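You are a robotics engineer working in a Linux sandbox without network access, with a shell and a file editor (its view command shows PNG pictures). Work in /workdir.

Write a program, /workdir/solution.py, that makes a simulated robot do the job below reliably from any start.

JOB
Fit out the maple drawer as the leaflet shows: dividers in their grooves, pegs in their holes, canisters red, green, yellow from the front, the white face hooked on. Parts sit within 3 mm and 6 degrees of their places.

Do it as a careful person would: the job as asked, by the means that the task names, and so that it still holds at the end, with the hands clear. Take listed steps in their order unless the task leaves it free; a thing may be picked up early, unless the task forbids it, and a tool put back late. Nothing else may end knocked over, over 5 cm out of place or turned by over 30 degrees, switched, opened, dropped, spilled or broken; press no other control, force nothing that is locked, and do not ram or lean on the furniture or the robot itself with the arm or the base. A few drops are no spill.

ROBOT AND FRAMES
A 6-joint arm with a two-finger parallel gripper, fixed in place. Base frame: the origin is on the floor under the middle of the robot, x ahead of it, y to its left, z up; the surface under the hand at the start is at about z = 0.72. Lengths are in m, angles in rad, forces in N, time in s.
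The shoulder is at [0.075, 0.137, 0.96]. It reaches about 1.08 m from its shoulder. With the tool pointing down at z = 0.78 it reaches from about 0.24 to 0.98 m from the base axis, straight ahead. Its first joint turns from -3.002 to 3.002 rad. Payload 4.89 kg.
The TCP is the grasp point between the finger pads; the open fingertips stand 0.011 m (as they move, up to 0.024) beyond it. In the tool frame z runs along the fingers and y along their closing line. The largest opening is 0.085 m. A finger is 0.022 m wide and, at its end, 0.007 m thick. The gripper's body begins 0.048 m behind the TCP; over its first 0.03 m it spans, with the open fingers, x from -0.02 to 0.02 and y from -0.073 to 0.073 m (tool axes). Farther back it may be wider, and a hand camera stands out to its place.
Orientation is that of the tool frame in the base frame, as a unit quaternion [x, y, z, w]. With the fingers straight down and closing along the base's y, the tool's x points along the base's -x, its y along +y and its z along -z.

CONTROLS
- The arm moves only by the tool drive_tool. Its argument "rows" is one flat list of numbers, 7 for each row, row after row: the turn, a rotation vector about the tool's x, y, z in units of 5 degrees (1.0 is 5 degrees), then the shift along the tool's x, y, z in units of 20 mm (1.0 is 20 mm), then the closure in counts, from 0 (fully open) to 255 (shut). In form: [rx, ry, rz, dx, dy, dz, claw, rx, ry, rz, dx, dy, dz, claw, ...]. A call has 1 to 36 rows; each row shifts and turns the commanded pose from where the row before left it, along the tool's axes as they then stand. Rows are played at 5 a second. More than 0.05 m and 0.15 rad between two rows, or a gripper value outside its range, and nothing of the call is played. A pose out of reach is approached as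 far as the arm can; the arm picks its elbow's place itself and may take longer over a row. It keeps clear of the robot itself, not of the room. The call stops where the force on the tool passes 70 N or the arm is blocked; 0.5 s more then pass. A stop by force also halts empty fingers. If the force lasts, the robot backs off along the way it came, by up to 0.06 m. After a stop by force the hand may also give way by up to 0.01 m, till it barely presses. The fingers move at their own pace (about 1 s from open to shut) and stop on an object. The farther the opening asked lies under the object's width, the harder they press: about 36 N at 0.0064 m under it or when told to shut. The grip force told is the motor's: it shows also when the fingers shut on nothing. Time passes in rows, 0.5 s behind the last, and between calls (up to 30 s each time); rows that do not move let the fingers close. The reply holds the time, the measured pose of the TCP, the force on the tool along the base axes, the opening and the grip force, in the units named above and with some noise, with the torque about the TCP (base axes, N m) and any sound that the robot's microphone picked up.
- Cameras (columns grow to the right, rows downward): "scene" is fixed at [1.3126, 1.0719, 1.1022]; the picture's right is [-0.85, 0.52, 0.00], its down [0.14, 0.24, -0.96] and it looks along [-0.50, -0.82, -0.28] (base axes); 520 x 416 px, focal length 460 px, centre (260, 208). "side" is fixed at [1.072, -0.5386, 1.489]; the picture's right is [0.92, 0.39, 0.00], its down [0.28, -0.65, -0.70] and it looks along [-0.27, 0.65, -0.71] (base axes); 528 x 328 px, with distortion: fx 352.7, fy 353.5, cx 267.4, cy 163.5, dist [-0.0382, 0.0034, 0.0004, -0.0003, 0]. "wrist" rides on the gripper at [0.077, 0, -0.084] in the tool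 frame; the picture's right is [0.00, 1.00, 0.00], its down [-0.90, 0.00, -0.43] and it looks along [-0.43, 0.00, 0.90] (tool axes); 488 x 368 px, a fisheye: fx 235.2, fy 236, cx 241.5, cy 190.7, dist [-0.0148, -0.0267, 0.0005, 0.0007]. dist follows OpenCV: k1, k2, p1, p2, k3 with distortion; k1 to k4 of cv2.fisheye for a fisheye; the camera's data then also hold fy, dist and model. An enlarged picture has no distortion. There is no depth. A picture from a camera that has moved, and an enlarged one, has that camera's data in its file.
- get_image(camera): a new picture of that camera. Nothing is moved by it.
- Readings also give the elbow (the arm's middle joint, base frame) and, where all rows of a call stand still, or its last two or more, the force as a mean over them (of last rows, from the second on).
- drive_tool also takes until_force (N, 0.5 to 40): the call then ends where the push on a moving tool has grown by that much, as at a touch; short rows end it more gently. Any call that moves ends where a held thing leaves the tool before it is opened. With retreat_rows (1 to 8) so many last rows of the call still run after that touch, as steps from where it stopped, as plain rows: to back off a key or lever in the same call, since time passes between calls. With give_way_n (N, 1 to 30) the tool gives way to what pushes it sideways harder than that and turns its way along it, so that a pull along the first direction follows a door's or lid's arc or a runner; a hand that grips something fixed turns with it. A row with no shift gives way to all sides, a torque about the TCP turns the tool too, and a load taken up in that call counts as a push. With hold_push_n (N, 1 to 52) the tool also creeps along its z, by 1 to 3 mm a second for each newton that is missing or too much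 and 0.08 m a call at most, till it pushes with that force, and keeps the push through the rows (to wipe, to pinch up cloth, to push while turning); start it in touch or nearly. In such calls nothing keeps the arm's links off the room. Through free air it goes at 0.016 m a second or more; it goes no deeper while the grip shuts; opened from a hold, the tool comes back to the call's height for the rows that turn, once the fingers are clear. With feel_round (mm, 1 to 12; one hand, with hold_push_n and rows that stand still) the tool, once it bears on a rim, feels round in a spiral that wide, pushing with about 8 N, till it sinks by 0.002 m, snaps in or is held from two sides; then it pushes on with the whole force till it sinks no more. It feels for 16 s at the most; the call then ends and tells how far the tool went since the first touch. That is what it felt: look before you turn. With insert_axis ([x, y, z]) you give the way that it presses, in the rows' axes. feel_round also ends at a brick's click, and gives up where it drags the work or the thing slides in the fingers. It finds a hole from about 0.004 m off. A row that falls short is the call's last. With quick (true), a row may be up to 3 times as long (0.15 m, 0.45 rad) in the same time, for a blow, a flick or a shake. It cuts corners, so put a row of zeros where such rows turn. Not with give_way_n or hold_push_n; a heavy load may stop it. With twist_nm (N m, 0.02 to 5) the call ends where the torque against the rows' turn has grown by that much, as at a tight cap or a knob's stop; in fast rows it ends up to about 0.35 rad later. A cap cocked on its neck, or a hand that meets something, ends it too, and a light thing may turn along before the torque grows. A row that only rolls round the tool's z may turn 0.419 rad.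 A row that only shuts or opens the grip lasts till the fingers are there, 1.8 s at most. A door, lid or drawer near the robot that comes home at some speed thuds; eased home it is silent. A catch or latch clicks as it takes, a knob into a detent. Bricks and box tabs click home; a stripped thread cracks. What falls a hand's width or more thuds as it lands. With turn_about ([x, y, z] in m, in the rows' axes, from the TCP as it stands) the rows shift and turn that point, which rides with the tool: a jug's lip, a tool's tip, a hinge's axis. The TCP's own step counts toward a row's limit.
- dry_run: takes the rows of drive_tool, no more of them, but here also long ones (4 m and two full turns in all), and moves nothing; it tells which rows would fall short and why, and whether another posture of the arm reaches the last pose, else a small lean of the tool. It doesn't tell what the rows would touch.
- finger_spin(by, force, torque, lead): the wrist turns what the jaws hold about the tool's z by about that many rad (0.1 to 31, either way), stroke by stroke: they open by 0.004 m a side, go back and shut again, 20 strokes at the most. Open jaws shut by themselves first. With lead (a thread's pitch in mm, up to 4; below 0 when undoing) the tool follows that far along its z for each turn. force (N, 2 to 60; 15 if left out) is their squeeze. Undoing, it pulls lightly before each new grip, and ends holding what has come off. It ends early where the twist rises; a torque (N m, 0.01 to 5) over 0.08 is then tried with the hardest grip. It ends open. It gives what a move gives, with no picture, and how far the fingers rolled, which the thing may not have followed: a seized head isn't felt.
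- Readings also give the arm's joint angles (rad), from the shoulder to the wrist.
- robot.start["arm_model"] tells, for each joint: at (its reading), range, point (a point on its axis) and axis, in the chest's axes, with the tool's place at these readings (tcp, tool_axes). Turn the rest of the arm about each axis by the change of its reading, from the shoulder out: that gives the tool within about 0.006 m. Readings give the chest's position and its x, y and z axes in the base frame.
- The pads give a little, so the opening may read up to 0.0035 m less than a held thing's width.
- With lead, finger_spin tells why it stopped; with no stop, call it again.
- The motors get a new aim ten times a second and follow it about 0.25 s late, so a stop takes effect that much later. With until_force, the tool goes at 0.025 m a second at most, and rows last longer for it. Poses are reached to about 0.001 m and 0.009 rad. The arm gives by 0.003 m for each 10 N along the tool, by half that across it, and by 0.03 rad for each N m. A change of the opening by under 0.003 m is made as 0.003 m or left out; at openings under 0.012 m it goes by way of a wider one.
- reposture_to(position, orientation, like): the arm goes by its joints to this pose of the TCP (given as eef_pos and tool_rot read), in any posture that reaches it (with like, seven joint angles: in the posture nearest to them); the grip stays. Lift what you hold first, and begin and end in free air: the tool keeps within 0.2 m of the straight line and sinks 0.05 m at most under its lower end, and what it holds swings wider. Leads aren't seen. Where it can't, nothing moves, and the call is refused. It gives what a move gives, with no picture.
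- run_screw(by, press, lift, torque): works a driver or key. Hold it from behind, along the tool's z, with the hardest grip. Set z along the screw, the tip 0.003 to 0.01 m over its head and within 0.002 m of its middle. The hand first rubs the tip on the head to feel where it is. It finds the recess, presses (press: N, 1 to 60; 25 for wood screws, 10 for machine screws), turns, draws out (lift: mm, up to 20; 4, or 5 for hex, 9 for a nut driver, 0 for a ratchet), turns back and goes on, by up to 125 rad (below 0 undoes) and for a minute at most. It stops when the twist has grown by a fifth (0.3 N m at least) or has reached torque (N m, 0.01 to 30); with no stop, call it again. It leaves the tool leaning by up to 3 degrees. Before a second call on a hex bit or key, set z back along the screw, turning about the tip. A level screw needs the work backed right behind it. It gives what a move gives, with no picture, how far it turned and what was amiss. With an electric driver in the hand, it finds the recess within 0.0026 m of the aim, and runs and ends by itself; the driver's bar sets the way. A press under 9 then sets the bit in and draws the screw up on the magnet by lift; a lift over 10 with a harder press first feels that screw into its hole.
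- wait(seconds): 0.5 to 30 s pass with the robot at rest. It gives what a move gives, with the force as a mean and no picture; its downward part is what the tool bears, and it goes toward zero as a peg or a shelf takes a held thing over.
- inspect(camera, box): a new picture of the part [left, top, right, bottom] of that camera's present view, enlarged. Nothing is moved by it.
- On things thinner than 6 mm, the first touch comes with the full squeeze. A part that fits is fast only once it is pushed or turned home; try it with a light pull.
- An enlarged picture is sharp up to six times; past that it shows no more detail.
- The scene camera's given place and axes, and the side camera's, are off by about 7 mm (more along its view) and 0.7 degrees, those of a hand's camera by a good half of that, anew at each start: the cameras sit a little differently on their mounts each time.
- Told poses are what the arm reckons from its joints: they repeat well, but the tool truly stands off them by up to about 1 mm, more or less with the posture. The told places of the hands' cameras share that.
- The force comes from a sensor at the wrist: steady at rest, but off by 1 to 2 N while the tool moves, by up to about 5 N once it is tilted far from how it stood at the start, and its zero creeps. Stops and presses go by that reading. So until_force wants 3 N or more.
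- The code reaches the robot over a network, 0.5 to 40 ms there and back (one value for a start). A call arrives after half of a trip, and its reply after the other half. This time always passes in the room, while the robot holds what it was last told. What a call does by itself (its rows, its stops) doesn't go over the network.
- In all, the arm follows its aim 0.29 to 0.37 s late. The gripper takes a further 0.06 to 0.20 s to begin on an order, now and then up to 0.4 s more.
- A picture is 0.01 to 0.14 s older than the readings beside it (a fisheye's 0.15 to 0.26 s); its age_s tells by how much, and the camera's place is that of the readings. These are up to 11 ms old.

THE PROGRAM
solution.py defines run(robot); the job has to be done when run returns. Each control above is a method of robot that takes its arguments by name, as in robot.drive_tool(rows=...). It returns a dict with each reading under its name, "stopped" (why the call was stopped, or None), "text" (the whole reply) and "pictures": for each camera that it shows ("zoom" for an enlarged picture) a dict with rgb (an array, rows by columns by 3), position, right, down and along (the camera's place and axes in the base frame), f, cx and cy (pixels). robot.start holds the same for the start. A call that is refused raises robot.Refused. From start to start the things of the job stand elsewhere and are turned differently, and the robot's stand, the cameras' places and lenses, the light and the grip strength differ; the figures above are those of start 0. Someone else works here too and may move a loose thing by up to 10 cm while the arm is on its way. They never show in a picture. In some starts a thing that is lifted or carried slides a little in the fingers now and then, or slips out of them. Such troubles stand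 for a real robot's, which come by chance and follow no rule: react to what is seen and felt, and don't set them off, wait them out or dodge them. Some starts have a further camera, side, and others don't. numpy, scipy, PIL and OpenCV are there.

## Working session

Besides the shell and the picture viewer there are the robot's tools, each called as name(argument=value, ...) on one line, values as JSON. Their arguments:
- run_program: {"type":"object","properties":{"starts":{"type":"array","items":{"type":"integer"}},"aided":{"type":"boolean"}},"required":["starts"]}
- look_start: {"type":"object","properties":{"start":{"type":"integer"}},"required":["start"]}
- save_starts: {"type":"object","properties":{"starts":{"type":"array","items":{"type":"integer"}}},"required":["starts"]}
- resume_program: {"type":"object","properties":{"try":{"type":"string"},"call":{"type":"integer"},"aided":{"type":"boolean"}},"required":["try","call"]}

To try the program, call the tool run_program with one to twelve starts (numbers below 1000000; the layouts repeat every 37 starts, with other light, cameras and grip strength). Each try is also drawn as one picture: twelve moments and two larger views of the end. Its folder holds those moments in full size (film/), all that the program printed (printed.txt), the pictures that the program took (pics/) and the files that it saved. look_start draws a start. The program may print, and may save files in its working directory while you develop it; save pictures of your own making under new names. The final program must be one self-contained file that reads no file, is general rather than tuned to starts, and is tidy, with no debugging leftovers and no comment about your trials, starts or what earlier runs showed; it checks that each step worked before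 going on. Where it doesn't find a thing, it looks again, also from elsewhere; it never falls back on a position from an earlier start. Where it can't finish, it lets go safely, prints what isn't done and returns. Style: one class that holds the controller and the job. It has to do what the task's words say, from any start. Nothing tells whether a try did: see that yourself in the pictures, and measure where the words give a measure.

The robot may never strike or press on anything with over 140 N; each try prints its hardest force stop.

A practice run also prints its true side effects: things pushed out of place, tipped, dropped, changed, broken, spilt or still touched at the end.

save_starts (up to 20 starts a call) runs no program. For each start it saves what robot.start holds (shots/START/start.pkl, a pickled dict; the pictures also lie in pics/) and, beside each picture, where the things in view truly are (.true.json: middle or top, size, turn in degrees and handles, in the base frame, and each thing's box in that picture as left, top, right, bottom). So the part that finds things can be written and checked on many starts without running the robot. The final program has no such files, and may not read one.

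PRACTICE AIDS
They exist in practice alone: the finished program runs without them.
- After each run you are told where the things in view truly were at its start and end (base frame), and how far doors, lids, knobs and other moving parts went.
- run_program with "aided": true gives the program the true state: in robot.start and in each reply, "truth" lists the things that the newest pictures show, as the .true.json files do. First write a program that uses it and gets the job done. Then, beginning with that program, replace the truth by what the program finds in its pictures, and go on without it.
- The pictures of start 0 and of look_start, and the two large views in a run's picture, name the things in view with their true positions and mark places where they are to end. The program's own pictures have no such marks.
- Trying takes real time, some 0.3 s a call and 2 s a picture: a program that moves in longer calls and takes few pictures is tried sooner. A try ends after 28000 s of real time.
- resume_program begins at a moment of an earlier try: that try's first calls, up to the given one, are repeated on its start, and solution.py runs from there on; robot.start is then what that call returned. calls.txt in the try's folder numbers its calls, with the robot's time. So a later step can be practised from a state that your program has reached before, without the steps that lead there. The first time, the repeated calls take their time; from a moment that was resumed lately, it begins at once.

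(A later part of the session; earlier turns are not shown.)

View /workdir/runs/059_start134/film.png

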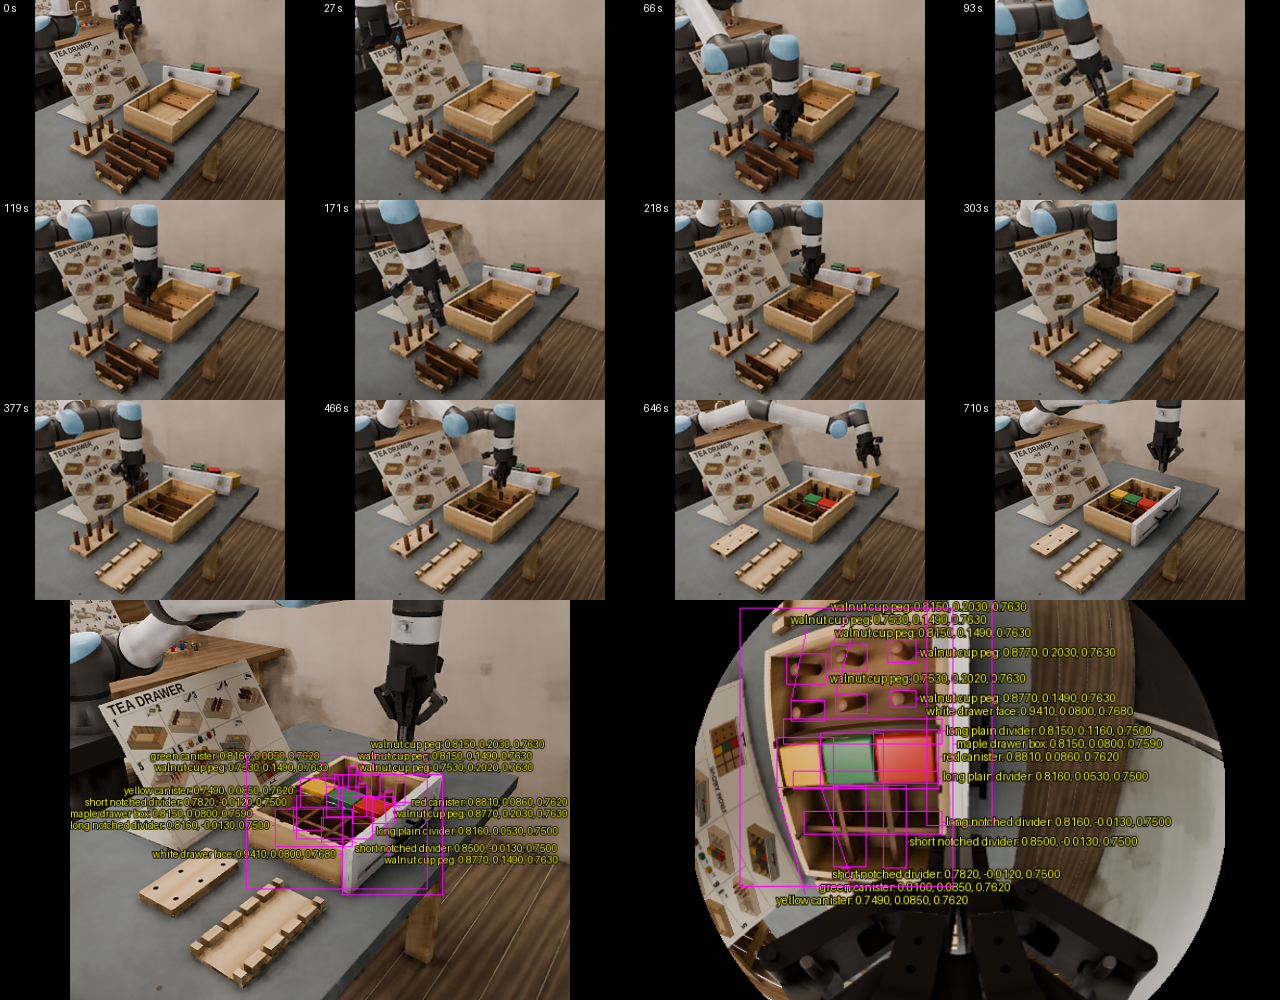

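View /workdir/runs/059_start129/film.png

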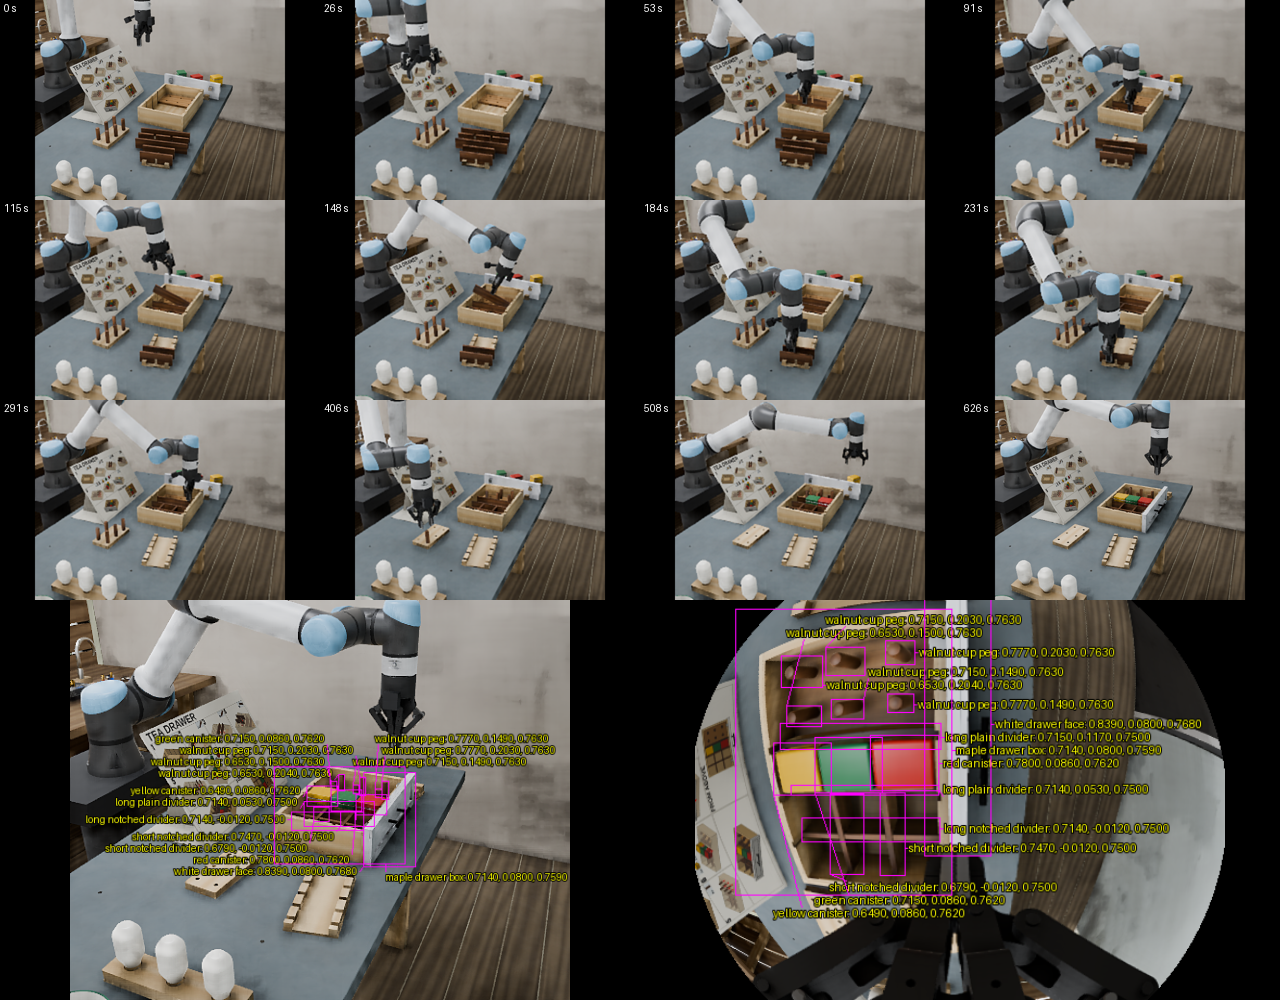

